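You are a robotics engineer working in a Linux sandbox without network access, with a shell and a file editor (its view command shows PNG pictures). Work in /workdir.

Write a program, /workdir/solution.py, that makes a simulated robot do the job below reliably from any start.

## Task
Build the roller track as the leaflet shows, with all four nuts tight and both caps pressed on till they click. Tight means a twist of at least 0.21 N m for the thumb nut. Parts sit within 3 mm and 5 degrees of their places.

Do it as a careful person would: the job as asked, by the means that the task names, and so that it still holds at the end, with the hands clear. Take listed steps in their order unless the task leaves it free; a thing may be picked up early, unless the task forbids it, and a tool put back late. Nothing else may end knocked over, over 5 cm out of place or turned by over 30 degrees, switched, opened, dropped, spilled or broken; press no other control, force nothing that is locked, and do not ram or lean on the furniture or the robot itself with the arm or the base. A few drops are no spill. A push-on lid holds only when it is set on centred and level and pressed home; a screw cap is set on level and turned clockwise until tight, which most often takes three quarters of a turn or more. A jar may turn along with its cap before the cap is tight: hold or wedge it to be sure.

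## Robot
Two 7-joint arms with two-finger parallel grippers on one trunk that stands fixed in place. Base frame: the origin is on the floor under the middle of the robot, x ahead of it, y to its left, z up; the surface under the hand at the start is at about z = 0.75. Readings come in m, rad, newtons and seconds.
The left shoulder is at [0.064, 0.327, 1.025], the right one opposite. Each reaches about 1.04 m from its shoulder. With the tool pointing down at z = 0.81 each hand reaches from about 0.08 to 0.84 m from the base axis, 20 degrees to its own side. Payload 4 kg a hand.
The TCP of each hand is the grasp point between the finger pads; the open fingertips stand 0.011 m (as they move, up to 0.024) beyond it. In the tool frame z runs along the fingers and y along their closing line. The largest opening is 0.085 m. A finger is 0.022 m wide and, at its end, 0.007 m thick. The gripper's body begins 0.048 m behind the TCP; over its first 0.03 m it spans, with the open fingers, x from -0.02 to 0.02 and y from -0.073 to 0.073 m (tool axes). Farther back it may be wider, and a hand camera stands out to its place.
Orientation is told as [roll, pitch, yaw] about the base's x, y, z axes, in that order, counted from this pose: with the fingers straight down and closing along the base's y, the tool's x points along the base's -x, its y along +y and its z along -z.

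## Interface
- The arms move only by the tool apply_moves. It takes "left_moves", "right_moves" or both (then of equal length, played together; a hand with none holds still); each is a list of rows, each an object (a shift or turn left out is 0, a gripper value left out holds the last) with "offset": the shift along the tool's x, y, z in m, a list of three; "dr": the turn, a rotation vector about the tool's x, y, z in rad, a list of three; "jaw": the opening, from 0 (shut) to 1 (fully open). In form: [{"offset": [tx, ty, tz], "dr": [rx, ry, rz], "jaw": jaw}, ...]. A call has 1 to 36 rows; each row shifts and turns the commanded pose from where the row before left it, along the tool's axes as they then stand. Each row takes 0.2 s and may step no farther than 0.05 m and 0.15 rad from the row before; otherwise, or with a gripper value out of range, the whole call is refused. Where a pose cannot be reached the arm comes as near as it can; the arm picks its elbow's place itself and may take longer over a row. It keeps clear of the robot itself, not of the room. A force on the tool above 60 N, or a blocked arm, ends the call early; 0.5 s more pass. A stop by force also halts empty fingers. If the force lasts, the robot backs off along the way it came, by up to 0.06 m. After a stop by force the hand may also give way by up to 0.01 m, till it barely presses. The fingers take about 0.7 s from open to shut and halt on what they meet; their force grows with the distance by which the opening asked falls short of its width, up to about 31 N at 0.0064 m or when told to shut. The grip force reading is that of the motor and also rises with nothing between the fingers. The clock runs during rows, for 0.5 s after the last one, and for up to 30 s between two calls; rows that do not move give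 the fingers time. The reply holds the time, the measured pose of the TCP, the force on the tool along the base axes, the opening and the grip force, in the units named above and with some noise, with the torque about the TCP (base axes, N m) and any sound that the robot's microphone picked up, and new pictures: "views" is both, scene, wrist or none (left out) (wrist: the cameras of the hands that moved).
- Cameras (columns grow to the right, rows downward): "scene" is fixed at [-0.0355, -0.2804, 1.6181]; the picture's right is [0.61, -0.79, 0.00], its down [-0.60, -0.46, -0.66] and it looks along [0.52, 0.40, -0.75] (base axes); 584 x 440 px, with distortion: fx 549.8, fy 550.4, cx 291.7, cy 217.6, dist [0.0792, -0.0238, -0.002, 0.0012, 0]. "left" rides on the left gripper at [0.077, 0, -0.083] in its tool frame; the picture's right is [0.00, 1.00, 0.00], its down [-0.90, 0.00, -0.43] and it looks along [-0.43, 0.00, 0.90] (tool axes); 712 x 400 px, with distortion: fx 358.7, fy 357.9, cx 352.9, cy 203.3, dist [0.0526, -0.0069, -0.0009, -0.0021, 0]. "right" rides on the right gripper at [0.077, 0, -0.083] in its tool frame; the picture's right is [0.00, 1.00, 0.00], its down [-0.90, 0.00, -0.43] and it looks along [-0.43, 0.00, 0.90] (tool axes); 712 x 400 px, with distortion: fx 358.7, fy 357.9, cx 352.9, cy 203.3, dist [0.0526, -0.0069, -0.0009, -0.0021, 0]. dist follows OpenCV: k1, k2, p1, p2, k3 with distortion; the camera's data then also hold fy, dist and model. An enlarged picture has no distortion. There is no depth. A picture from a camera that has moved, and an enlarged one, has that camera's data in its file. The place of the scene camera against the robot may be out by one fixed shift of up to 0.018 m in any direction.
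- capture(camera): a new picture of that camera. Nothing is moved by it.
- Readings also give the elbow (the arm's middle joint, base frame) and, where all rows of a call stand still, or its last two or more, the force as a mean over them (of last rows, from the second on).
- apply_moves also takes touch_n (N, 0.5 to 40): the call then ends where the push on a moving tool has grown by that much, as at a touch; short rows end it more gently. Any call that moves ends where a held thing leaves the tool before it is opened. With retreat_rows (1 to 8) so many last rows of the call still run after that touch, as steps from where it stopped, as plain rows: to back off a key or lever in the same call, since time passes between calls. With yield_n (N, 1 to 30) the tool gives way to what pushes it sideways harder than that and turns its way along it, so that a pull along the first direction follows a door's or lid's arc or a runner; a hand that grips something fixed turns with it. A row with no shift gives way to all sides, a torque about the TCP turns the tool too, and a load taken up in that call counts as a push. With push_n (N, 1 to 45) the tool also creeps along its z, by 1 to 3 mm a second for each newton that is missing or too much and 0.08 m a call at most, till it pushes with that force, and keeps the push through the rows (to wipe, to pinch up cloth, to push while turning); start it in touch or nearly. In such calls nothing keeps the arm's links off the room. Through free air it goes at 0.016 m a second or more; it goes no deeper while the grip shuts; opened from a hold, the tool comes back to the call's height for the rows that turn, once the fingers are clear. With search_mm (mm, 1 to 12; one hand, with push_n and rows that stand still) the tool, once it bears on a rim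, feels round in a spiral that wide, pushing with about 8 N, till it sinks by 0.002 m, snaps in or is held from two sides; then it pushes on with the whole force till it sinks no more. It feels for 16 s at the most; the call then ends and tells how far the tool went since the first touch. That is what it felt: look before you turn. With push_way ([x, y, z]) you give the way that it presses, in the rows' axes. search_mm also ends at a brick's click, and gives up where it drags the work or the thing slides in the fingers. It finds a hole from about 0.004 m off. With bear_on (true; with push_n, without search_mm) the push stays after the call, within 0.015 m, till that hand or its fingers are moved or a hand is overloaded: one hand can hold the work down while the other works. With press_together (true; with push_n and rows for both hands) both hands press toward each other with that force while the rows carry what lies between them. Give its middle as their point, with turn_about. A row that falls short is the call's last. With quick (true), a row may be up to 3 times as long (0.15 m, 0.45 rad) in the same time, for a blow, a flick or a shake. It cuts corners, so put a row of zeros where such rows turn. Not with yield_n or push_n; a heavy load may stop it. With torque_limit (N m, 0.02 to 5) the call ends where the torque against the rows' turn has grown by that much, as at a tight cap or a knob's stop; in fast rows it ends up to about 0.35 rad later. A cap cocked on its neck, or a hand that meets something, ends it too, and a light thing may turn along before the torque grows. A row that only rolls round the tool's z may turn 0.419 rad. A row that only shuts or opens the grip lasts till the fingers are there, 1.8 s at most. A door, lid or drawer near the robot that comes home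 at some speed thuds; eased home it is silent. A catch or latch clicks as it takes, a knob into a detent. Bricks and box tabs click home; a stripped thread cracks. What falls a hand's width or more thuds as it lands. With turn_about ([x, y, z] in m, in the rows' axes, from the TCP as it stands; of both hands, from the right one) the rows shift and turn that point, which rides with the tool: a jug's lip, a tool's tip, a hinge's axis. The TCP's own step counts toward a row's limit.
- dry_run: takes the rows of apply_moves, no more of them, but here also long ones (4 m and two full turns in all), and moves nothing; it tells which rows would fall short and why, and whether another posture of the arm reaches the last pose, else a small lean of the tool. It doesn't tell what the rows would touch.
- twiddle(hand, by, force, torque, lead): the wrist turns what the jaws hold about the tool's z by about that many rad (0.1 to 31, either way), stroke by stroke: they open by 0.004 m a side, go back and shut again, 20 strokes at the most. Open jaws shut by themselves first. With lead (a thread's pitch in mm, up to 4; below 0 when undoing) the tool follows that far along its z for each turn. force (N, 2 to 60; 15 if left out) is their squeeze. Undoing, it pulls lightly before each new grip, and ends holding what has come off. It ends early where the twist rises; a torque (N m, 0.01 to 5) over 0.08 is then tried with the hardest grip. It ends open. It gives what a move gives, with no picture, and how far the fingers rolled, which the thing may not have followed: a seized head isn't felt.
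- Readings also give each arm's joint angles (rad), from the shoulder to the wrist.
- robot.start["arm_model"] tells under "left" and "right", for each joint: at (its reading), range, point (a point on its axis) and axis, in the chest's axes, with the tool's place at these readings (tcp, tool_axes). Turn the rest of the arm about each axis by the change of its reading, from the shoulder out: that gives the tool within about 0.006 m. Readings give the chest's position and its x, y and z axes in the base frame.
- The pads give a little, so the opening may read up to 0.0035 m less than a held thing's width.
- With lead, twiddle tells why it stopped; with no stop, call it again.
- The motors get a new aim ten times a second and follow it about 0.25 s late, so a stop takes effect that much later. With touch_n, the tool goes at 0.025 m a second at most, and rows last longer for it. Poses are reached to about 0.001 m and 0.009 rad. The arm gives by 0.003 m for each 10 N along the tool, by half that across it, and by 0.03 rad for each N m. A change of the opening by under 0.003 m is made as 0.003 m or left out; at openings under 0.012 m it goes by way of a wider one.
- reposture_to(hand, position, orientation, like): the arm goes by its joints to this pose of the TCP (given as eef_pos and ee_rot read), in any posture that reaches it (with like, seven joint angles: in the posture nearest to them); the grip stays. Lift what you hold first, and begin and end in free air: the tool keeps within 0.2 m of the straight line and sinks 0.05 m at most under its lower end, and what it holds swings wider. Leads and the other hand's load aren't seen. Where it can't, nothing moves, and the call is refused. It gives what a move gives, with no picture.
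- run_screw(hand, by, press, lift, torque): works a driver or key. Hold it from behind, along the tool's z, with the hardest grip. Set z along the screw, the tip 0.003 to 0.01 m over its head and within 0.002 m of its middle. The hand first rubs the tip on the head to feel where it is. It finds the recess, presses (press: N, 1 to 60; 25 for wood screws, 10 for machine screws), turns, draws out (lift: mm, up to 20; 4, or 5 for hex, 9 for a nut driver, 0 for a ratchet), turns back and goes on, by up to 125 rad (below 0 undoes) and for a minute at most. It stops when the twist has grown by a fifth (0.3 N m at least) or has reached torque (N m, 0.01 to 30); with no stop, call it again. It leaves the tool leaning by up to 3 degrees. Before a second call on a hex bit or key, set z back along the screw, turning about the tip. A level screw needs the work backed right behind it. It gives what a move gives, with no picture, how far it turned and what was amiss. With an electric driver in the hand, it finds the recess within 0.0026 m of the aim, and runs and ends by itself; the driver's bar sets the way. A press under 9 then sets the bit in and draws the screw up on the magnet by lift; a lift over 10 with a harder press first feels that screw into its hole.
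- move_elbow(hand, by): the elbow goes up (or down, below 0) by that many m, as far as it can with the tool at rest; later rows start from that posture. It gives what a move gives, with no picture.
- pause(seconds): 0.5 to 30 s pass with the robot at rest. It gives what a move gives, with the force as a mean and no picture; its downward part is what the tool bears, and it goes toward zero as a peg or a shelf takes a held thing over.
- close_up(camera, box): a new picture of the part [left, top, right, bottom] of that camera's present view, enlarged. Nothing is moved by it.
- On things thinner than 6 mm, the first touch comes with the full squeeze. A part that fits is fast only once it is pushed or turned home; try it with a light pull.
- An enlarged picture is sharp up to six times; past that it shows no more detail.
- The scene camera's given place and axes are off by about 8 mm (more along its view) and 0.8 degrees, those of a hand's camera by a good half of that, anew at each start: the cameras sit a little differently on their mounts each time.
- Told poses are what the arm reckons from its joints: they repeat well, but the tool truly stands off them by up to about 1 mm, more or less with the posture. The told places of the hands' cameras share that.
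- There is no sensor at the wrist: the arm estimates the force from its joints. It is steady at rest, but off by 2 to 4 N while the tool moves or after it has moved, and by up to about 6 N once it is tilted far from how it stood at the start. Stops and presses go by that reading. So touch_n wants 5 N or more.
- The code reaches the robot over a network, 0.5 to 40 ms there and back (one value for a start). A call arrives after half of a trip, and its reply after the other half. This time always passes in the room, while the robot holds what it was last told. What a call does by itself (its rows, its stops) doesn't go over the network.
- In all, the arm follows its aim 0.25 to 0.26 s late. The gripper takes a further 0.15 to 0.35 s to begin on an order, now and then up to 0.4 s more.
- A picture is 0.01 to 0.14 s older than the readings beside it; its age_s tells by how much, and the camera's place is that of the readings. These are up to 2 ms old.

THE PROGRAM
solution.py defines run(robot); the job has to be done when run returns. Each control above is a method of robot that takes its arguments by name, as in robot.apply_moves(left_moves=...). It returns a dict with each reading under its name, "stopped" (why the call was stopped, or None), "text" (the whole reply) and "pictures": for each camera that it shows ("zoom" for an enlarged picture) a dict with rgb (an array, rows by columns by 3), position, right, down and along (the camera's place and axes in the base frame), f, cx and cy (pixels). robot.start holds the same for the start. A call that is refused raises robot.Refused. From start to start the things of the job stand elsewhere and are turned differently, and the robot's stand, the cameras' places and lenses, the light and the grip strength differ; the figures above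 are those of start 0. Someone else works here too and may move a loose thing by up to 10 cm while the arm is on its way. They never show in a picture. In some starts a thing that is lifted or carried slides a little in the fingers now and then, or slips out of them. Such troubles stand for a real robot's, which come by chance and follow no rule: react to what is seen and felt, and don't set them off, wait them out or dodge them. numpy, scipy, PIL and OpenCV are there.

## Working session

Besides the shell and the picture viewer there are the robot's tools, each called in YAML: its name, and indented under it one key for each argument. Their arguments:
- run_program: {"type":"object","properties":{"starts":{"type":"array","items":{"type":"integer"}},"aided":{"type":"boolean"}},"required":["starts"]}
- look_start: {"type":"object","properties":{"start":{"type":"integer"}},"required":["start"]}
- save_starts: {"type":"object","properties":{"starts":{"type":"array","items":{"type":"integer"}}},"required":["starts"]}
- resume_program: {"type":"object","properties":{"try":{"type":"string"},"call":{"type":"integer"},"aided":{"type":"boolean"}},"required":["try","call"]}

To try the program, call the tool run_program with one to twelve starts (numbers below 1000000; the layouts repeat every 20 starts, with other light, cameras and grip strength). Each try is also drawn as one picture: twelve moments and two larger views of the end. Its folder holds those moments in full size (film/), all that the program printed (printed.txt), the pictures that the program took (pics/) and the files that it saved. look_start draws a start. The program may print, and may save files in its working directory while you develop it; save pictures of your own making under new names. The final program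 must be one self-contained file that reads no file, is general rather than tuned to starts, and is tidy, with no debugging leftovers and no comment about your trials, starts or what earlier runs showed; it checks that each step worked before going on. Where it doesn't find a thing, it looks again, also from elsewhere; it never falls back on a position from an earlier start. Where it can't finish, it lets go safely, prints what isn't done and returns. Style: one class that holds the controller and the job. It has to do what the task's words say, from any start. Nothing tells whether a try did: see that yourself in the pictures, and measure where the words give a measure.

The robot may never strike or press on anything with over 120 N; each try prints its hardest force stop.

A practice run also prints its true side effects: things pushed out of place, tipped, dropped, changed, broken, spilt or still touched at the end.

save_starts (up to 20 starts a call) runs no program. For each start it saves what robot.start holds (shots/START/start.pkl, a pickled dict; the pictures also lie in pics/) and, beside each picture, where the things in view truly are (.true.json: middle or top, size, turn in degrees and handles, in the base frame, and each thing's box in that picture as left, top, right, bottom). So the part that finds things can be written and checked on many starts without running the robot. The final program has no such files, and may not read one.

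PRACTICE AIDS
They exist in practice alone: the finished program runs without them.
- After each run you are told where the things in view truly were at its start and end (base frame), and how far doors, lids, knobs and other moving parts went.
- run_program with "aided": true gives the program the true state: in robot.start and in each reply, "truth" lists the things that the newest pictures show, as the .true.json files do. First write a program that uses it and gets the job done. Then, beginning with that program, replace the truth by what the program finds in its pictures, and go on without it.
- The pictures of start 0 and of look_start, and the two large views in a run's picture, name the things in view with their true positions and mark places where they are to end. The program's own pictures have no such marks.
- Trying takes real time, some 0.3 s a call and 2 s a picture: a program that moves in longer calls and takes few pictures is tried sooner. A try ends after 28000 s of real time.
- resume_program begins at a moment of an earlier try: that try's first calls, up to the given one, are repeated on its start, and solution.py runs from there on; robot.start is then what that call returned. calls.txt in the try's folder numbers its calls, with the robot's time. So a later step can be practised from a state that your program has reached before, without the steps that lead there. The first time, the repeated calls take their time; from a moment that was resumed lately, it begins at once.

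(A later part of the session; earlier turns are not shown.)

View /tmp/a.png

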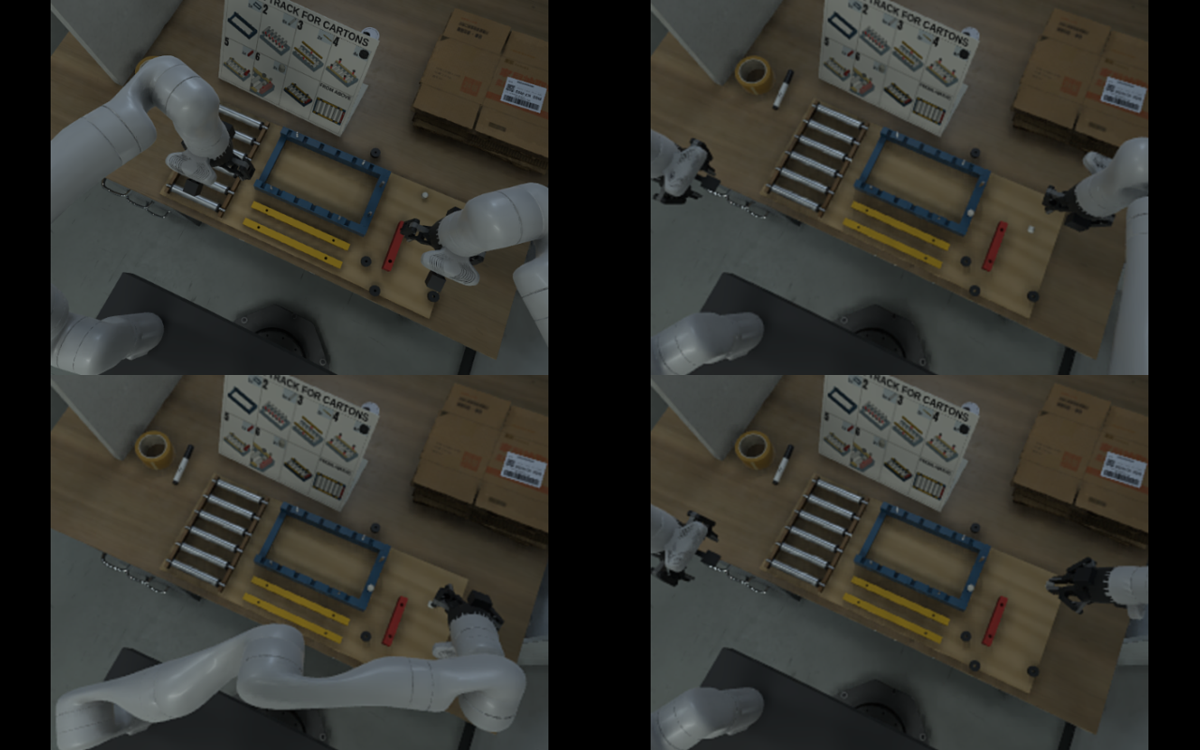

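```bash
cd /workdir && ls && wc -l src/*.py && cat src/b0_head.py src/a_geometry.py
```

```text
build.sh
dev
pics
runs
shots
solution.py
src
start0
  294 src/a_geometry.py
   24 src/b0_head.py
  168 src/b_vision.py
  135 src/c_motion.py
  228 src/d_world.py
  196 src/e_plan.py
  326 src/f_job.py
 1371 total


class RollerTrack:
    """Drives the robot through the job. A step that goes wrong raises RuntimeError and is tried afresh."""

    def __init__(self, robot):
        self.robot, self.state = robot, robot.start
        joints = {hand: np.array(robot.start['arm_model'][hand]['point']) for hand in SIDE}
        self.shoulder = {hand: robot.start['chest position'] + points[1] @ np.array(robot.start['chest axes'])
                         for hand, points in joints.items()}
        links = np.diff([*joints['left'][1::2], robot.start['arm_model']['left']['tcp']], axis=0)
        self.upper_arm, self.forearm, self.hand_length = norm(links, axis=1)
        self.mount = {hand: np.eye(4) for hand in SIDE}
        self.gain, self.calibrated = {}, set()
        self.first_view = {hand: self.make_view(hand, robot.start['pictures'][hand]) for hand in SIDE}
        self.on_tool = {hand: inv(view.tool) @ view.told for hand, view in self.first_view.items()}
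        self.grid = np.dstack(np.meshgrid(np.arange(0.2, 0.98, CELL), np.arange(-0.66, 0.66, CELL), indexing='ij'))
        self.surface = TABLE
        self.overview, self.surveys, self.misses, self.snags = [], 0, [], []
        self.back_edge = 0.0
        self.frame, self.parts, self.put_in = None, [], {}
        self.held, self.clicks = None, 0
        self.parked = set()

"""Builds the roller track: six rollers, two guide rails, four thumb nuts, the end stop and two caps.

Each part is found in the hand cameras' pictures by fitting the outline of its known shape, is gripped in a way that
suits both where it lies and where it belongs, is measured again in the fingers, and is looked at once it is in place.
Poses are 4 x 4 matrices; lengths are in metres and angles in radians.
"""
import re
from itertools import product
from types import SimpleNamespace as Record

import cv2
import numpy as np
from numpy.linalg import inv, norm
from scipy.linalg import block_diag
from scipy.spatial.transform import Rotation

X, Y, UP = np.eye(3)
QUARTER = np.pi / 2
SIDE = {'left': 1, 'right': -1}
FINGERS_DOWN = np.diag([-1.0, 1.0, -1.0, 1.0])
FULL_OPENING = 0.085
TABLE = 0.75                 # about; the true height is measured
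CELL = 0.003                 # of the top views
FINE = CELL / 3              # of the height map
HEADROOM = 0.066             # between the TCP and the highest thing, on the way from place to place
HOVER = 0.06                 # how far above a grip the hand takes its last look
PITCH = 0.001                # of the studs' thread
GLANCING = 0.27              # sine of the angle under which a face mirrors the wood instead of showing its paint
PATIENCE = 12                # setbacks in a row, with nothing gained, after which the job is given up
TIGHT = 0.4                  # N m; well over the 0.21 asked for, as the wrist's estimate is rough
GIVE = 0.0003                # m that a pressing hand shifts its aim for each newton of side force
ELBOW_UP = [-1.0, 0.4, -0.5, 1.6, 0.2, 1.3, 1.8]    # joint angles that a parked arm keeps near
# From where a hand looks over the table: how far ahead, how far to its own side, and how far turned to that side.
LOOKOUTS = [(0.44, 0.32, 1.57), (0.62, 0.32, 1.57), (0.62, 0.26, 0.6), (0.54, 0.16, 1.57), (0.54, -0.02, 1.57),
            (0.42, 0.08, 0.2)]


# ---------------------------------------------------------------- poses

def unit(vectors):
    return vectors / (norm(vectors, axis=-1, keepdims=True) + 1e-12)


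def dot(a, b):
    return np.sum(a * b, axis=-1)


def ramp(value, zero, one):
    return np.clip((value - zero) / (one - zero), 0, 1)


def pose(at=(0, 0, 0), turn=(0, 0, 0)):
    """The pose with this position and this rotation vector."""
    result = np.eye(4)
    result[:3, :3], result[:3, 3] = Rotation.from_rotvec(np.array(turn, float)).as_matrix(), at
    return result


def turn_of(poses):
    return Rotation.from_matrix(poses[..., :3, :3]).as_rotvec()


def placed(where, points):
    return points @ where[:3, :3].T + where[:3, 3]


def nudged(where, shift=(0, 0, 0), turn=(0, 0, 0)):
    """A pose shifted, and turned about its own origin, in the base's axes."""
    return pose(where[:3, 3] + shift, turn) @ pose(-where[:3, 3]) @ where


def raised(where, height):
    return pose(height * UP) @ where


def tool_pose(at, yaw, lean=(0, 0, 0)):
    """Fingers down, turned about the vertical and then leant by a level rotation vector."""
    return pose(at, lean) @ pose(turn=yaw * UP) @ FINGERS_DOWN


def righting(axis):
    """The rotation vector that takes the vertical to this direction."""
    about = np.cross(UP, axis)
    return unit(about) * np.arctan2(norm(about), axis[2])


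def yaw_and_lean(tool, near):
    """The inverse of tool_pose, with the yaw taken within half a turn of `near`."""
    lean = righting(-tool[:3, 2])
    level = pose(turn=-lean) @ tool @ FINGERS_DOWN
    return near + (np.arctan2(level[1, 0], level[0, 0]) - near + np.pi) % (2 * np.pi) - np.pi, lean


def spins(count, axis=UP):
    return np.array([pose(turn=axis * 2 * np.pi * k / count) for k in range(count)])


# ---------------------------------------------------------------- shapes

def ring(radius, z, x=0.0, y=0.0, count=32):
    angle = np.arange(count) * 2 * np.pi / count
    return np.column_stack([x + radius * np.cos(angle), y + radius * np.sin(angle), np.full(count, z)])


def along_edges(starts, ends, lefts, rights, spacing):
    """Points along edges, each with the edge's direction and the normals of the faces to its left and right."""
    rows = []
    for start, end, left, right in zip(*np.broadcast_arrays(starts, ends, lefts, rights)):
        count = max(1, round(norm(end - start) / spacing))
        rows += [[start + (end - start) * (k + 0.5) / count, unit(end - start), left, right] for k in range(count)]
    return np.array(rows)


def piece(low, high, paint=None, spacing=0.004):
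    """A convex solid between two rings of corners. Its outline is looked for where it has a paint."""
    next_low, next_high = np.roll(low, -1, 0), np.roll(high, -1, 0)
    sides = unit(np.cross(next_low - low, high - low))
    normals = np.vstack([sides, -UP, UP])
    faces = np.column_stack([normals, dot(normals, np.vstack([low, low[0], high[0]]))])
    edges = paint and np.vstack([along_edges(low, high, np.roll(sides, 1, 0), sides, spacing),
                                 along_edges(high, next_high, UP, sides, spacing),
                                 along_edges(low, next_low, sides, -UP, spacing)])
    return Record(faces=faces, corners=np.vstack([low, high]), paint=paint, edges=edges)


def block(x, y, z, *looks, **more):
    (x0, x1), (y0, y1) = sorted(x), sorted(y)
    return piece(*[np.array([[x0, y0, h], [x1, y0, h], [x1, y1, h], [x0, y1, h]]) for h in z], *looks, **more)


def rod(radius, z, *looks, x=0.0, y=0.0, count=32, **more):
    return piece(*[ring(radius, h, x, y, count) for h in z], *looks, **more)


def rim(radius, z, x=0.0):
    """A circle on a part's upper (z above 0) or lower side that shows as a step in brightness."""
    corners = ring(radius / np.cos(np.pi / 16), z, x, count=16)
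    return Record(paint='rim', edges=along_edges(corners, np.roll(corners, -1, 0), np.sign(z) * UP, 0 * UP, 1))


def band(radius, z):
    """A circle round a part's girth, beyond which it is darker toward its end."""
    corners = ring(radius, z)[::-1 if z > 0 else 1]
    ends = np.roll(corners, -1, 0)
    return Record(paint='band', edges=along_edges(corners, ends, unit((corners + ends) * [1, 1, 0]), 0 * UP, 1))


def faces_at(where, solid):
    normals = solid.faces[:, :3] @ where[:3, :3].T
    return np.column_stack([normals, solid.faces[:, 3] + normals @ where[:3, 3]])


def span(faces, origins, ways, margin=0.0):
    """At which t the lines origin + t * way enter and leave a convex solid; they miss it if entry comes last."""
    speed = ways @ faces[:, :3].T
    speed = np.where(abs(speed) < 1e-9, 1e-9, speed)
    t = (faces[:, 3] + margin - origins @ faces[:, :3].T) / speed
    return np.where(speed < 0, t, -np.inf).max(-1), np.where(speed > 0, t, np.inf).min(-1)


def tip_length(opening):
    """How far the fingertips stand beyond the TCP: they swing on an arc."""
    return np.sqrt(0.057 ** 2 - (opening / 2 - 0.006) ** 2) - 0.033


def finger_blocks(opening):
    half, tip = opening / 2, tip_length(opening)
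    return [block((-wide, wide), (side * (half + inner), side * min(half + outer, 0.075)), (tip - back, tip - front))
            for side in (-1, 1) for wide, inner, outer, front, back in
            ((0.011, 0, 0.008, 0, 0.038), (0.011, 0.004, 0.014, 0.012, 0.05),
             (0.016, 0.004, 0.03, 0.044, 0.064), (0.02, 0.004, 0.042, 0.062, 0.08))]


def filling(blocks, spacing):
    """Points that fill upright blocks."""
    grids = [np.meshgrid(*[np.linspace(low, high, int((high - low) / spacing) + 2)
                           for low, high in zip(each.corners.min(0), each.corners.max(0))]) for each in blocks]
    return np.vstack([np.stack(grid, -1).reshape(-1, 3) for grid in grids])


HAND_BODY = filling([block((-0.024, 0.024), (-0.077, 0.077), (-0.08, -0.045)),
                     block((-0.046, 0.046), (-0.05, 0.05), (-0.2, -0.08)),
                     block((0.03, 0.102), (-0.05, 0.05), (-0.125, -0.066))], 0.01)


# ---------------------------------------------------------------- the kit

def make_kind(name, pieces, rims=(), rests=((0, 0, 0),), round_=False, reversible=False, paint=None,
              home=None, **more):
    """A kind of part. `rests` are the ways it can lie, the right way first; `twins` turn it into itself."""
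    twins = spins(24) if round_ else spins(2)
    if reversible:
        twins = np.vstack([twins, twins @ pose(turn=np.pi * Y)])
    outline = {}
    for each in [*pieces, *rims]:
        if each.paint:
            outline.setdefault(each.paint, []).append(each.edges)
    corners = np.vstack([each.corners for each in pieces])
    rests = [pose(turn=turn) for turn in rests]
    return Record(name=name, pieces=pieces, outline={paint: np.vstack(edges) for paint, edges in outline.items()},
                  paint=paint or pieces[0].paint, corners=corners, twins=twins, round=round_, home=home,
                  rests=[raised(rest, -placed(rest, corners)[:, 2].min()) for rest in rests], **more)


STUDS = [(x, y) for y in (-0.085, 0.115) for x in (-0.085, 0.085)]
PEGS = [(x, -0.153) for x in (-0.045, 0.045)]

# The frame's origin is on the surface under its middle; x runs across it and y along it, away from the pegs.
FRAME = make_kind(
    'frame',
    [block((side * 0.076, side * 0.097), (-0.165, 0.165), (0.004, 0.04), 'blue', spacing=0.005) for side in (-1, 1)]
    + [block((-0.096, 0.096), (-0.165, -0.141), (0.004, 0.04), 'blue'),
       block((-0.096, 0.096), (0.145, 0.165), (0.003, 0.016), 'blue')]
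    + [rod(0.003, (0.04, 0.066), x=x, y=y, count=8) for x, y in STUDS]
    + [rod(0.004, (0.04, 0.079), x=x, y=y, count=8) for x, y in PEGS],
    plan_size=(0.194, 0.33))
SHADE = block((-0.078, 0.078), (-0.036, 0.036), (0, 0.03))

# `widths` are gripped across the part's y (and z), in its middle or `shifts` to one side; the fingertips reach `bite`
# past `waist`, at least `least_bite`; `entry` is how far above its seat the part first meets the frame.
ROLLER = make_kind(
    'roller', [rod(0.012, (-0.068, 0.068)), rod(0.0125, (-0.074, -0.068), 'black'),
               rod(0.0125, (0.068, 0.074), 'black'), rod(0.004, (-0.092, 0.092), count=8)],
    [band(0.0125, z) for z in (-0.068, 0.068)],
    rests=[QUARTER * Y], round_=True, reversible=True, paint='steel', plan_size=(0.136, 0.022),
    widths=[0.025], shifts=[], waist=0.0, bite=0.011, least_bite=0.005, entry=0.011,
    seats=[pose((0, -0.11 + 0.05 * k, 0.034), QUARTER * Y) for k in range(6)])
RAIL = make_kind(
    'guide rail', [block((-0.145, 0.145), (-0.0095, 0.0095), (-0.007, 0.007), 'yellow', spacing=0.005)],
    [rim(0.0036, z, x) for z in (-0.007, 0.007) for x in (-0.1, 0.1)],
    rests=[(0, 0, 0), QUARTER * X], reversible=True, plan_size=(0.29, 0.022),
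    widths=[0.019], shifts=[], waist=0.0, bite=0.0045, least_bite=-0.003, entry=0.026,
    seats=[pose((x, 0.015, 0.047), QUARTER * UP) for x in (-0.085, 0.085)])
NUT = make_kind(
    'thumb nut', [rod(0.0139, (-0.002, 0.008), 'black'), rod(0.007, (-0.008, -0.001), 'black', count=16)],
    [rim(0.0032, 0.008), rim(0.0032, -0.008)],
    rests=[(0, 0, 0), QUARTER * Y, np.pi * Y, 0.71 * Y], round_=True, home=0.062, plan_size=(0.029, 0.029),
    widths=[0.028], shifts=[0.005], waist=0.003, bite=0.007, least_bite=-0.002, entry=0.006,
    seats=[pose((x, y, 0.068)) for x, y in STUDS])
STOP = make_kind(
    'end stop', [block((-0.068, 0.068), (-0.01, 0.01), (-0.015, 0.015), 'red')],
    [rim(0.0047, z, x) for z in (-0.015, 0.015) for x in (-0.045, 0.045)],
    rests=[(0, 0, 0), QUARTER * Y, QUARTER * X], reversible=True, plan_size=(0.138, 0.03),
    widths=[0.02, 0.03], shifts=[0.025, 0.045], waist=0.0, bite=0.006, least_bite=-0.006, entry=0.039,
    seats=[pose((0, -0.153, 0.055))])
CAP = make_kind(
    'cap', [rod(0.008, (-0.008, 0.005), 'steel'), piece(ring(0.008, 0.005), ring(0.005, 0.008), 'steel')],
    [rim(0.005, 0.008), rim(0.008, 0.005), rim(0.008, -0.008), rim(0.0043, -0.008)],
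    rests=[(0, 0, 0), QUARTER * Y, np.pi * Y], round_=True, home=0.078, plan_size=(0.018, 0.018),
    widths=[0.016], shifts=[0.005], waist=0.0, bite=0.004, least_bite=-0.003, entry=0.006,
    seats=[pose((x, y, 0.081)) for x, y in PEGS])
LEAFLET_ORDER = [ROLLER, RAIL, NUT, STOP, CAP]
ORDER_OF = {kind.name: step for step, kind in enumerate(LEAFLET_ORDER)}


# ---------------------------------------------------------------- pictures

def likeness(rgb, paint):
    """How much each colour looks like a paint, from 0 to 1. Colours are scaled so that bare wood is (1.1, 1, 0.8)."""
    red, green, blue = np.moveaxis(np.log(rgb + 0.06), -1, 0)
    cool, light = blue - red, rgb[..., 1]
    neutral = ramp(cool, -0.27, 0.02) * ramp(cool, 0.6, 0.4)
    if paint == 'blue':
        return 0.6 * ramp(cool, -0.28, 0.1) + 0.4 * ramp(cool, 0.2, 0.6)
    if paint == 'yellow':
        return ramp(cool, -0.5, -0.9) * ramp(green - red, -0.65, -0.45)
    if paint == 'red':
        return ramp(green - red, -0.35, -0.7)
    if paint == 'black':
        return ramp(light, 1.45, 0.6) * ramp(cool, -0.3, -0.05) * ramp(cool, 0.65, 0.45)
    if paint == 'steel':
        return neutral * ramp(light, 0.3, 1.2)
    return red + green + blue


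def project(view, camera, points):
    """The pixels at which points show, and their depths."""
    local = (points - camera[:3, 3]) @ camera[:3, :3]
    depth = np.maximum(local[..., 2], 1e-3)
    x, y = local[..., 0] / depth, local[..., 1] / depth
    k1, k2, p1, p2 = view.lens[:4]
    square = np.minimum(x * x + y * y, 2.5)
    swell = 1 + k1 * square + k2 * square ** 2
    bent = np.stack([x * swell + 2 * p1 * x * y + p2 * (square + 2 * x * x),
                     y * swell + p1 * (square + 2 * y * y) + 2 * p2 * x * y], -1)
    return (bent * view.focal + view.middle).astype(np.float32), depth


def inside(view, pixels, margin=3):
    return np.all((pixels > margin) & (pixels < np.array(view.rgb.shape[1::-1]) - 1 - margin), axis=-1)


def sample(picture, pixels):
    return cv2.remap(picture, pixels, None, cv2.INTER_LINEAR, borderMode=cv2.BORDER_REPLICATE)
```

```bash
cd /workdir && cat src/e_plan.py
```

```text
    # ------------------------------------------------------------ planning grips

    def relief(self, without, snags=()):
        """A height map of the other known things and of the board, or of the table round a part that lies flat on it.

        It comes twice: as it is, for the fingers, and with everything widened, for the rest of the hand.
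        """
        heights = np.full(np.array(self.grid.shape[:2]) * round(CELL / FINE), self.surface, np.float32)
        bottom = placed(without.pose, without.kind.corners)[:, 2].min()
        if bottom < self.surface - 0.004 and abs(without.pose[2, :3]).max() > 0.995:
            row, column = np.ravel(self.cells(without.pose[None, :3, 3])).tolist()
            cv2.circle(heights, (column, row), round(0.06 / FINE), bottom, -1)
        for thing in [*self.known(), *snags]:
            for each in thing.kind.pieces if thing is not without else ():
                corners = placed(thing.pose, each.corners)
                bounds = np.array([corners.min(0) - 0.002, corners.max(0) + 0.003])
                patch = tuple(slice(*ends) for ends in self.cells(bounds))
                feet = np.dstack([self.grid[0, 0] + FINE * np.dstack(np.mgrid[patch]), 0 * heights[patch]])
                enter, leave = span(faces_at(thing.pose, each), feet, UP, 0.001)
                heights[patch] = np.maximum(heights[patch], np.where(enter < leave, leave - 0.001, 0))
        return heights, cv2.dilate(heights, np.ones((13, 13)))

    def cells(self, points):
        """The rows and columns of the height map under points."""
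        low, high = self.grid[0, 0], self.grid[-1, -1]
        return tuple(np.rint((np.clip(points[:, :2], low, high) - low) / FINE).astype(int).T)

    def needed_lift(self, tool, fingers, heights):
        """By how much a tool pose has to be raised for the hand to clear everything."""
        tips, body = placed(tool, fingers), placed(tool, HAND_BODY)
        return max(0, np.max(heights[0][self.cells(tips)] - tips[:, 2]) + 0.0025,
                   np.max(heights[1][self.cells(body)] - body[:, 2]) + 0.004)

    def grips(self, part, ends, final, onward):
        """The ways to hold a part at both ends of a carry, easiest first, as yet without regard to things near."""
        kind, options = part.kind, []
        shifts = [0] + [side * shift for shift in kind.shifts for side in (-1, 1)]
        lifts, rolls = (0.04, kind.entry + 0.01), zip((0, QUARTER), kind.widths)
        for hand, (roll, width), pitch, shift in product(SIDE, rolls, range(0, 360, 10), shifts):
            waist = np.array([0 if kind.round else shift, 0, kind.waist])
            grip = pose(waist, roll * X) @ pose(turn=np.radians(pitch) * Y)
            grip = grip @ pose((shift - waist[0], 0, kind.bite - tip_length(width)))
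            strains = [self.end_costs(hand, kind, end @ grip, lift) for end, lift in zip(ends, lifts)]
            twist_now = self.posture(hand, self.tool(hand)).twist
            strains[0] += 0.1 * abs(self.posture(hand, ends[0] @ grip).twist - twist_now)
            strains[1] += np.repeat(onward, len(kind.twins))
            if final:
                strains[1][(ends[1] @ grip)[:, 2, 2] > -0.75] = np.inf
            for room in (0.011, 0.005):
                extra = 0.15 * (hand in self.parked) + (room < 0.01) + (shift != 0) * (0.8 + 10 * abs(shift))
                options.append(Record(least=extra + strains[0].min() + strains[1].min(), extra=extra, strains=strains,
                                      hand=hand, width=width, room=room, waist=waist, grip=grip))
        return sorted((each for each in options if np.isfinite(each.least)), key=lambda each: each.least)

    def plan(self, part, goals, final=True, slant=0.0, onward=0.0):
        """The best way for one hand to take a part from where it lies to one of some poses, or None.

        Over a seat (`final`) the hand leans little. With `slant`, the closing fingers tip a bar toward the robot.
        `onward` tells for each pose what the step after this one would cost.
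        """
        kind, best = part.kind, None
        heights = self.relief(part, [snag for snag in self.snags if norm(snag.spot - part.pose[:3, 3]) < 0.006])
        start = nudged(part.pose, turn=-slant * part.pose[1, 0] * part.pose[:3, 0])
        ends = [start @ kind.twins, np.vstack([goal @ kind.twins for goal in goals])]
        for option in self.grips(part, ends, final, onward + np.zeros(len(goals))):
            if best and option.least > best.cost:
                break
            fingers = filling(finger_blocks(option.width + option.room), 0.004)
            chosen, cost, grip = [], option.extra, option.grip
            for end, strains in zip(ends, option.strains):
                order = [k for k in np.argsort(strains)[:20] if np.isfinite(strains[k])]
                lifts = np.array([self.needed_lift(end[k] @ grip, fingers, heights) for k in order])
                pick = np.argmin(strains[order] + 80 * lifts)
                chosen.append(end[order[pick]])
                grip = inv(chosen[-1]) @ raised(chosen[-1] @ grip, lifts[pick])
                cost += strains[order[pick]] + 80 * lifts[pick]
            waist = placed(inv(grip), option.waist)
            spare = tip_length(option.width) - waist[2] - kind.least_bite
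            holds = spare >= 0 and abs(waist[0]) < 0.009 and abs(waist[1]) < 0.004
            if holds and self.body_clears(kind, grip) and (best is None or cost < best.cost):
                grip = grip @ pose(waist[1] * Y)
                best = Record(cost=cost, hand=option.hand, part=part, width=option.width, room=option.room, spare=spare,
                              tool=chosen[0] @ grip, grip=inv(grip), start=chosen[0], goal=chosen[1], final=final)
        return best and self.with_lookout(best, heights)

    def with_lookout(self, plan, heights):
        """Adds to a plan the pose above it from which the hand, with its fingers well apart, takes its last look."""
        lift = self.needed_lift(plan.tool, filling(finger_blocks(plan.width + 0.03), 0.004), heights[1:] * 2)
        plan.over = self.within_reach(plan.hand, self.backed_off(plan.tool, max(HOVER, lift + 0.005)))
        return plan

    def end_costs(self, hand, kind, tools, lift):
        """The cost of holding a part in tool poses; hand and wrist keep over the work and on the robot's side of it."""
        camera, wrist = tools @ [0.1, 0, -0.1, 1], tools @ [0, 0, -self.hand_length, 1]
        behind = np.maximum(camera[:, 0], tools[:, 0, 3] + 0.075 * abs(tools[:, 0, 1])) - self.back_edge
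        middle = self.frame.pose[1, 3]
        beside = np.maximum(abs(wrist[:, 1] - middle) - 0.46, abs(camera[:, 1] - middle) - 0.51)
        costs = self.strain(hand, tools, lift) + 8 * np.maximum(behind, 0) + 20 * np.maximum(beside, 0)
        return np.where(abs(tools[:, 2, 1]) < (0.6 if kind is ROLLER else 0.3), costs, np.inf)

    @staticmethod
    def body_clears(kind, grip):
        points = placed(grip, HAND_BODY)
        return not any(np.any(np.all(points @ each.faces[:, :3].T < each.faces[:, 3] + 0.002, axis=1))
                       for each in kind.pieces)

    @staticmethod
    def easiest(tools, costs):
        """The hand and the tool pose that cost least, and that cost."""
        hand = min(costs, key=lambda each: costs[each].min())
        return hand, tools[np.argmin(costs[hand])], costs[hand].min()

    def elbow_room(self, part, ways, lane=0.0):
        """For each cell of the top view and each way to turn a part: how far it would lie there from all but even wood.

        A `lane` of that half width, from the frame to the robot, counts as taken.
        """
        masks, rooms = [], []
        for view in self.overview:
            colours = np.log(cv2.GaussianBlur(view.rgb, (0, 0), 1.5) * self.gain[view.hand] + 0.06)
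            even = cv2.morphologyEx(colours, cv2.MORPH_GRADIENT, np.ones((7, 7))).max(2) < 0.14
            masks.append(np.float32(even & (colours[..., 2] - colours[..., 0] < -0.15)))
        others, loose = [self.relief(without)[0][::3, ::3] > self.surface + 0.003 for without in (part, self.frame)]
        shaded = cv2.dilate(np.uint8(others | loose), np.ones((27, 27))) > 0
        wood = self.top_view(self.overview, self.surface, masks) > 0.4
        bare = (wood | shaded) & ~others & (abs(self.grid[..., 1] - self.frame.pose[1, 3]) >= lane)
        bare[:np.argmax(wood.mean(1) > 0.15) + 4] = False    # before the table's edge
        room = CELL * cv2.distanceTransform(np.uint8(bare), cv2.DIST_L2, 5)
        for way in ways:
            corners = np.rint((part.kind.corners @ way[:3, :3].T)[:, 1::-1] / CELL + 50).astype(np.int32)
            footprint = cv2.fillConvexPoly(np.zeros((101, 101), np.uint8), cv2.convexHull(corners), 1)
            rooms.append(cv2.erode(room, footprint))
        return np.dstack(rooms)

    def free_places(self, part, rest):
        """For each of the three best spots beside the frame's path, the poses in which a part can rest there."""
        ways = spins(1 if part.kind.round and rest[2, 2] > 0.99 else 12) @ rest
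        rooms = self.elbow_room(part, ways, 0.175)
        room = rooms.max(2)
        to_work = norm(self.grid - self.frame.pose[:2, 3] + (0.06, 0), axis=-1)
        score = np.minimum(room, 0.065) - 0.2 * to_work - 0.1 * norm(self.grid - part.pose[:2, 3], axis=-1)
        score[(room < 0.012) | (self.grid[..., 0] > self.back_edge - 0.03)] = -np.inf
        for _ in range(3):
            cell = np.unravel_index(np.argmax(score), score.shape)
            if np.isfinite(score[cell]):
                yield pose((*self.grid[cell], self.surface)) @ ways[rooms[cell] > 0.7 * min(room[cell], 0.03)]
                score[norm(self.grid - self.grid[cell], axis=-1) < 0.05] = -np.inf

    def plan_aside(self, part):
        """A way to lay a part on a free spot, the right way up or so that it can be turned on from there, or None."""
        rests = part.kind.rests[:1 if part.kind is RAIL else 3]
        for slant, step in product([0] if part.kind.round else [0, 0.27], range(len(rests))):
            for places in self.free_places(part, rests[step]):
                onward = [self.turning_cost(part, where, rests[:step]) if step else 0 for where in places]
                plan = self.plan(part, places, final=False, slant=slant, onward=onward)
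                if plan:
                    return plan
        return None

    def turning_cost(self, part, where, rests):
        """What it would cost to turn a part that lay in some pose into one of some other ways of lying, on the spot."""
        lying, part.pose = part.pose, where
        spot = pose((*where[:2, 3], self.surface))
        plan = self.plan(part, np.vstack([spot @ spins(12) @ rest for rest in rests]), final=False)
        part.pose = lying
        return plan.cost if plan else np.inf

    def plan_drag(self, part):
        """A way to slide a part away from things that leave no room for the fingers, with the fingertips on top of it.

        A rail that lies on its edge is drawn sideways by the very border of its top, so that it falls flat.
        """
        middle, heights = part.pose[:3, 3], self.relief(part)
        room = np.minimum(self.elbow_room(part, [part.pose])[..., 0], 0.04).repeat(3, 0).repeat(3, 1)
        topple = part.kind is RAIL and abs(part.pose[2, 2]) < 0.5
        if topple:
            shifts = np.outer((-0.02, 0.02), unit(part.pose[:3, 2] * [1, 1, 0]))
            sides, yaws = [0], np.array([0, np.pi])
        else:
            shifts = np.vstack([ring(distance, 0, count=16) for distance in (0.015, 0.025, 0.035)])
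            sides, yaws = [0, -0.008, 0.008], np.arange(24) * np.pi / 12
        rooms = np.array([room[self.cells(middle + share * shifts)] for share in (0, 0.3, 0.65, 1, 1)])
        best = np.argmax(rooms.sum(0))
        top = np.r_[middle[:2], placed(part.pose, part.kind.corners)[:, 2].max() + tip_length(0)]
        top += topple * 0.014 * unit(shifts[best])
        heading = np.arctan2(shifts[best, 1], shifts[best, 0])
        tools = np.array([tool_pose(top, heading + yaw) @ pose(side * X) for side in sides for yaw in yaws])
        fingers = filling(finger_blocks(0), 0.004)
        extra = [np.inf if self.needed_lift(tool, fingers, heights) else 50 * norm(tool[:3, 3] - top) for tool in tools]
        hand, tool, cost = self.easiest(tools, {hand: self.end_costs(hand, part.kind, tools, 0.04) + extra
                                                for hand in SIDE})
        if np.isinf(cost) or (rooms[-1, best] < rooms[0, best] + 0.005 and not topple):
            raise RuntimeError(f'there is no way to grip the {part.kind.name} as it lies')
        return self.with_lookout(Record(hand=hand, part=part, width=0.02, tool=tool, grip=None, final=False,
                                        goal=nudged(part.pose, shifts[best])), heights)
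```

```bash
cd /workdir && cat src/f_job.py
```

```text
    # ------------------------------------------------------------ handling parts

    def approach(self, part, seat=None, limit=np.inf):
        """Brings a hand over a loose part, and looks and plans again until the plan fits what it sees.

        The plan takes the part to a seat if one is given and that costs less than `limit`, otherwise to a free spot.
        """
        for looks in range(5):
            plan = seat is not None and self.plan(part, [self.frame.pose @ seat])
            if not plan or plan.cost > limit:
                plan = self.plan_aside(part) or plan or self.plan_drag(part)
            error = inv(self.tool(plan.hand)) @ plan.over
            if looks and plan.hand not in self.parked and norm(error[:3, 3]) < 0.012 and norm(turn_of(error)) < 0.3:
                return plan
            self.travel(plan.hand, plan.over, jaw=plan.width + 0.03)
            part.views = part.views[-3:] + [self.look(plan.hand, part)]
            spot, needed = part.pose[:3, 3], 0.25 if self.doubts(part) else 0.45
            if self.identify(part).scores[-1] < needed:
                self.misses.append(spot)
                raise RuntimeError(f'the {part.kind.name} is not where it was')
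        raise RuntimeError(f'the {part.kind.name} looks different each time')

    @staticmethod
    def backed_off(tool, distance):
        """A tool pose drawn upward in the plane of the finger pads."""
        return nudged(tool, distance * unit(UP - tool[2, 1] * tool[:3, 1]))

    def holds(self, plan):
        return abs(self.opening(plan.hand) - plan.width + 0.0005) < 0.003

    def close_on(self, plan):
        """Lowers the fingers round a part, as far as they will go, and closes them on it.

        A shallow grip on a part that is only to be laid aside is made as deep as the table lets it.
        """
        hand, name = plan.hand, plan.part.kind.name
        deepest = plan.tool @ pose((0 if plan.final else max(0, 0.005 - plan.spare)) * UP)
        self.glide(hand, plan.over, jaw=plan.width + plan.room)
        self.glide(hand, self.backed_off(plan.tool, 0.02), step=0.005, touch_n=15)
        if self.move(hand, plan.tool, deepest, step=0.005, touch_n=7):
            short = (self.tool(hand) - plan.tool)[2, 3]
            if short > 0.003:    # something is just under one of the fingertips, which the next plan has to avoid
                tips, below = Record(pieces=finger_blocks(self.opening(hand))[::4]), self.tool(hand) @ pose(0.038 * UP)
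                self.snags.append(Record(kind=tips, pose=below, spot=plan.part.pose[:3, 3]))
                if short > plan.spare:
                    raise RuntimeError(f'the fingers met something above the {name}')
            self.move(hand, self.backed_off(self.tool(hand), 0.002))
        self.set_jaws(hand, 0)
        if not self.holds(plan):
            raise RuntimeError(f'the fingers did not close on the {name} as they should')

    def pick_up(self, plan):
        self.close_on(plan)
        tool = self.tool(plan.hand)
        plan.grip[:3, 3] += (inv(tool) @ plan.tool)[:3, 3] * [1, 0, 1]
        plan.grip = nudged(plan.grip, turn=turn_of(inv(tool) @ plan.tool) * Y)
        self.held = plan
        self.parts = [part for part in self.parts if part is not plan.part]
        self.glide(plan.hand, self.backed_off(tool, 0.02), step=0.005, touch_n=12)

    def measure_in_hand(self):
        """Finds where the held part is now: it may have slid in the fingers."""
        plan = self.held
        tool, part = self.tool(plan.hand), plan.part
        if not self.holds(plan):
            raise RuntimeError(f'the {part.kind.name} has slipped')
        part.pose = tool @ plan.grip
        view = self.look(plan.hand, part)

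        def fit(along, down, swing, slide=(0, 0, 0)):
            if part.kind is ROLLER:    # the one end that shows tells next to nothing of its height and tilt
                down, swing = 0.0005, 1e-5
            return self.fit(part.kind, part.pose, [view], [along, 0.0007, down, 0.01, swing, 0.005], 0.0035,
                            axes=tool[:3, :3], slide=tool[:3, :3] @ slide)

        kept = fit(0.0008, 0.002, 0.01)
        slid = max((fit(0.004, 0.007, 0.12, (x, 0, z)) for x in (-0.005, 0, 0.005) for z in (0, 0.006)),
                   key=lambda each: each.evidence)
        best = slid if slid.evidence > kept.evidence + 8 else kept
        if max(slid.support, kept.support) < 0.4:
            raise RuntimeError(f'the {part.kind.name} does not sit in the fingers as it should')
        plan.grip = inv(tool) @ best.pose

    def withdraw(self, hand, room=0.011):
        """Opens the fingers by `room`, and draws the hand up."""
        self.set_jaws(hand, self.opening(hand) + room)
        self.move(hand, self.within_reach(hand, self.backed_off(self.tool(hand), 0.025)), step=0.013)
        self.move(hand, self.within_reach(hand, raised(self.tool(hand), 0.05)), jaw=0.06)

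    def let_go(self, room):
        plan, self.held = self.held, None
        plan.part.pose, plan.part.views = self.tool(plan.hand) @ plan.grip, []
        self.parts.append(plan.part)
        self.withdraw(plan.hand, room)

    def lay_down(self, where):
        """Sets the held part down at a pose on the table, feeling for the surface."""
        hand = self.held.hand
        target = where @ inv(self.held.grip)
        self.travel(hand, raised(target, 0.02))
        self.move(hand, raised(target, -0.012), step=0.003, touch_n=6)
        self.let_go(self.held.room)

    def drag(self, plan):
        """Slides a part along under the closed fingertips."""
        hand, part = plan.hand, plan.part
        self.glide(hand, plan.over, jaw=0)
        self.move(hand, raised(plan.tool, -0.004), step=0.005, touch_n=7)
        if (self.tool(hand) - plan.tool)[2, 3] > 0.005:
            raise RuntimeError(f'the fingers met something above the {part.kind.name}')
        self.move(hand, nudged(self.tool(hand), (plan.goal - part.pose)[:3, 3]), step=0.002, push_n=8)
        self.move(hand, raised(self.tool(hand), 0.02), step=0.01)
        self.withdraw(hand)
        part.pose = plan.goal

    def set_aside(self, plan):
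        """Moves a part to a free spot, and looks how it lies there."""
        if plan.grip is None:
            self.drag(plan)
        else:
            self.pick_up(plan)
            self.lay_down(plan.goal)
        plan.part.views = [self.look(plan.hand, plan.part)]
        self.identify(plan.part)

    def insert(self, seat):
        """Lowers the held part into its seat, after measuring both it and the frame from just above."""
        plan = self.held
        hand, kind = plan.hand, plan.part.kind
        twin = min(kind.twins, key=lambda each: norm(self.frame.pose @ seat @ each - plan.goal))

        def aim(height):
            return raised(self.frame.pose @ seat @ twin @ inv(plan.grip), height)

        def gap():
            return (self.tool(hand) - aim(0))[2, 3]

        for height in (0.06 if kind is ROLLER else 0.012, 0.06, 0.012):    # from higher up, more of the frame shows
            self.travel(hand, self.within_reach(hand, aim(kind.entry + height)))
            self.measure_in_hand()
            self.track_frame(self.look(hand))
            clicks = self.clicks
            self.move(hand, aim(kind.entry + 0.005), aim(-0.004), step=0.004, touch_n=7)
            caught = kind is ROLLER
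            if not caught and (kind.home or gap() > 0.0025) and self.holds(plan):
                caught = 'two sides' in self.push(hand, 8, search_mm=2.5)
            if -0.0045 < gap() < (0.7 * min(kind.entry, 0.0105) if caught else 0.0025) and self.holds(plan):
                plan.part.seat, self.put_in[kind.name, *seat[:2, 3]] = seat, plan.part
                plan.part.home = kind is CAP and self.clicks > clicks
                return self.let_go(0.011 if kind is ROLLER else 0.024)
        raise RuntimeError(f'the {kind.name} does not go into its seat')

    def shows_in(self, seat, part, hand):
        """Whether a close look shows a part in a seat."""
        self.track_frame(self.look(hand))
        part.views = [self.look(hand, part)]
        return self.sits(part, seat)

    # ------------------------------------------------------------ the steps of the job

    def fit_part(self, kind, seat):
        """Fetches the loose part of a kind that is nearest to the work, turns it over if need be, and seats it."""
        loose = sorted(self.loose(kind), key=lambda each: norm((each.pose - self.frame.pose)[:2, 3]))
        if not loose:
            raise RuntimeError(f'no loose {kind.name} is in sight')
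        ready = (each for each in loose if self.plan(each, [self.frame.pose @ seat]))
        part = next(ready, loose[self.surveys % len(loose)])
        for limit in (3, 3, np.inf, np.inf):
            plan = self.approach(part, seat, limit)
            if plan.final:
                self.pick_up(plan)
                self.insert(seat)
                if not self.shows_in(seat, part, plan.hand):
                    raise RuntimeError(f'the {kind.name} is not in its seat')
                return
            self.set_aside(plan)
        raise RuntimeError(f'the {kind.name} could not be turned the right way up')

    def upright_grip(self, point):
        """The hand and the upright tool pose that reach a point most easily."""
        tools = np.array([tool_pose(point, yaw) for yaw in np.arange(24) * np.pi / 12])
        return self.easiest(tools, {hand: self.strain(hand, tools, 0.02) + 0.3 * tools[:, 0, 0]
                                    + 0.1 * (hand in self.parked) for hand in SIDE})[:2]

    def draw_nearer(self):
        """Slides the work toward the robot by its near rail if a stud is out of reach, after clearing the way."""
        way = -self.frame.pose[:3, 0] * np.sign(self.frame.pose[0, 0])

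        def spare_reach(shift):
            tools = [tool_pose((self.frame.pose @ seat)[:3, 3] + shift * way + 0.045 * UP, 0) for seat in NUT.seats]
            stretch = max(min(norm(self.posture(hand, tool).way) for hand in SIDE) for tool in tools)
            return self.upper_arm + self.forearm - stretch

        def in_the_way(part):
            corners = placed(part.pose, part.kind.corners) - self.frame.pose[:3, 3]
            across, ahead = corners @ np.cross(way, UP), corners @ way - FRAME.plan_size[0] / 2
            return across.min() < 0.18 and across.max() > -0.18 and ahead.mean() > 0 and ahead.min() < distance + 0.04

        if spare_reach(0) > 0.013:
            return
        distance = next((each for each in np.arange(0, 0.14, 0.005) if spare_reach(each) > 0.035), 0.14)
        if any(map(in_the_way, self.parts)):
            self.survey()    # for the room that the rollers have left
        for part in list(self.parts) * 3:
            if in_the_way(part):
                self.set_aside(self.approach(part))
        rail = min(self.seated(RAIL), key=lambda part: part.pose[0, 3], default=None)
        plan = rail and self.plan(rail, [rail.pose])
        if plan:
            hand = plan.hand
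            self.travel(hand, plan.over, jaw=plan.width + 0.03)
            self.close_on(plan)
            start = self.tool(hand)
            goal = nudged(start, (distance + 0.007) * way)
            self.move(hand, goal, step=0.006)
            self.move_frame(nudged(self.frame.pose, (self.tool(hand) - start)[:3, 3] * [1, 1, 0]))
            self.move(hand, nudged(self.tool(hand), (self.tool(hand) - goal)[:3, 3]))    # takes the strain off the arm
            self.withdraw(hand, 0.03)
            self.survey()

    def twist(self, nut, hand, by):
        """Turns a nut with the fingers, by so much at the most, and tells whether it stopped at the torque."""
        down = PITCH * np.clip(nut.turned / (2 * np.pi), 0, 4)
        grip = (self.frame.pose @ nut.seat)[:3, 3] + (tip_length(0.028) - 0.005 - down) * UP
        self.move(hand, tool_pose(grip, yaw_and_lean(self.tool(hand), 0)[0]), step=0.005, touch_n=7)
        torque = TIGHT if nut.turned < 48 else 0.75 * TIGHT    # past the thread's length, weak fingers are slipping
        text = self.call('twiddle', hand=hand, by=by, lead=np.sign(by) * 1000 * PITCH, torque=torque)['text']
        nut.turned += np.sign(by) * abs(float(re.search(r'rolled: *(\S+)', text)[1]))
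        return 'rose to the torque' in text

    def screw_down(self, nut):
        """Turns a nut that sits on its stud down until it is tight; one that binds early is backed off again."""
        hand, tool = self.upright_grip(nut.pose[:3, 3] + 0.02 * UP)
        self.travel(hand, raised(tool, 0.03), jaw=0.045)
        self.track_frame(self.look(hand))
        tight = any(self.twist(nut, hand, 20) for _ in range(6))
        self.withdraw(hand, 0.02)
        home = pose((*nut.seat[:2, 3], NUT.home))
        low = self.shows_in(home, nut, hand)
        if not tight or not (low or nut.turned > 25):
            if not low:
                self.travel(hand, raised(tool, 0.03), jaw=0.045)
                self.twist(nut, hand, -min(nut.turned + 2, 20))
                nut.turned = 0.0
            raise RuntimeError('a thumb nut did not run down its stud')
        nut.seat, nut.home = home, True

    def press_home(self, cap):
        """Presses a cap that sits on its peg with the closed fingertips, harder and harder, until it clicks.

        The arm bends aside as it presses, which would jam the cap on the peg, so it gives way to the side force.
        """
        hand, tool = self.upright_grip(cap.pose[:3, 3] + (0.011 + tip_length(0)) * UP)
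        self.travel(hand, raised(tool, 0.02), jaw=0)
        self.glide(hand, tool, step=0.01)
        clicks, unloaded = self.clicks, np.array(self.state[hand + '_force'])
        for force in [*range(12, 45, 3), 45, 45, 45]:
            side_force = (self.state[hand + '_force'] - unloaded) * [1, 1, 0]
            self.push(hand, force, GIVE * np.clip(side_force, -5, 5))
            if self.clicks > clicks:
                break
        self.move(hand, raised(self.tool(hand), 0.04), step=0.01)
        self.withdraw(hand)
        if self.clicks == clicks:
            raise RuntimeError('a cap did not click')
        cap.seat, cap.home = pose((*cap.seat[:2, 3], CAP.home)), True

    def open_seats(self, kind):
        """The seats of a kind that are still empty, those nearer to the robot first."""
        taken = [part.seat for part in self.seated(kind)]
        seats = [seat for seat in kind.seats if all(norm((seat - each)[:2, 3]) > 0.01 for each in taken)]
        return sorted(seats, key=lambda seat: round((self.frame.pose @ seat)[0, 3], 1))

    def build(self):
        """Does, in the leaflet's order, whatever is not yet done."""
        for kind in LEAFLET_ORDER:
            while self.open_seats(kind):
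                if (kind is RAIL or kind is NUT) and self.seated(RAIL):
                    self.draw_nearer()
                self.fit_part(kind, self.open_seats(kind)[0])
            for part in self.seated(kind):
                if kind.home and not part.home:
                    fasten = self.screw_down if kind is NUT else self.press_home
                    fasten(part)

    def put_back(self):
        """Lays what a hand still holds down where it came from."""
        self.call('pause', seconds=1)
        if self.held and self.opening(self.held.hand) > 0.008:
            self.lay_down(self.held.start)

    def attempt(self, step, *arguments):
        """Takes a step and tells whether it worked."""
        try:
            step(*arguments)
        except (RuntimeError, ValueError, self.robot.Refused) as trouble:
            self.report(trouble)
            return False
        return True

    def report(self, trouble):
        print(f'At {self.state["time"]:.0f} s: {trouble}.')

    def run(self):
        """Works until the job is done or has stopped getting any further, and leaves the hands clear."""
        furthest, setbacks = 0, 0
        while not (self.attempt(self.survey) and self.attempt(self.build)):
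            self.attempt(self.put_back)
            self.held = None
            for hand in SIDE.keys() - self.parked:
                self.attempt(self.withdraw, hand)
            progress = sum(1 + part.home for part in self.seated())
            furthest, setbacks = max(furthest, progress), 1 if progress > furthest else setbacks + 1
            if setbacks == PATIENCE:
                break
        for hand in SIDE:
            self.attempt(self.park, hand)
        for kind in LEAFLET_ORDER:
            missing = len(kind.seats) - sum(part.home or not kind.home for part in self.seated(kind))
            if missing:
                print(f'Not done: {missing} of {len(kind.seats)} {kind.name}s.')


def run(robot):
    RollerTrack(robot).run()
```

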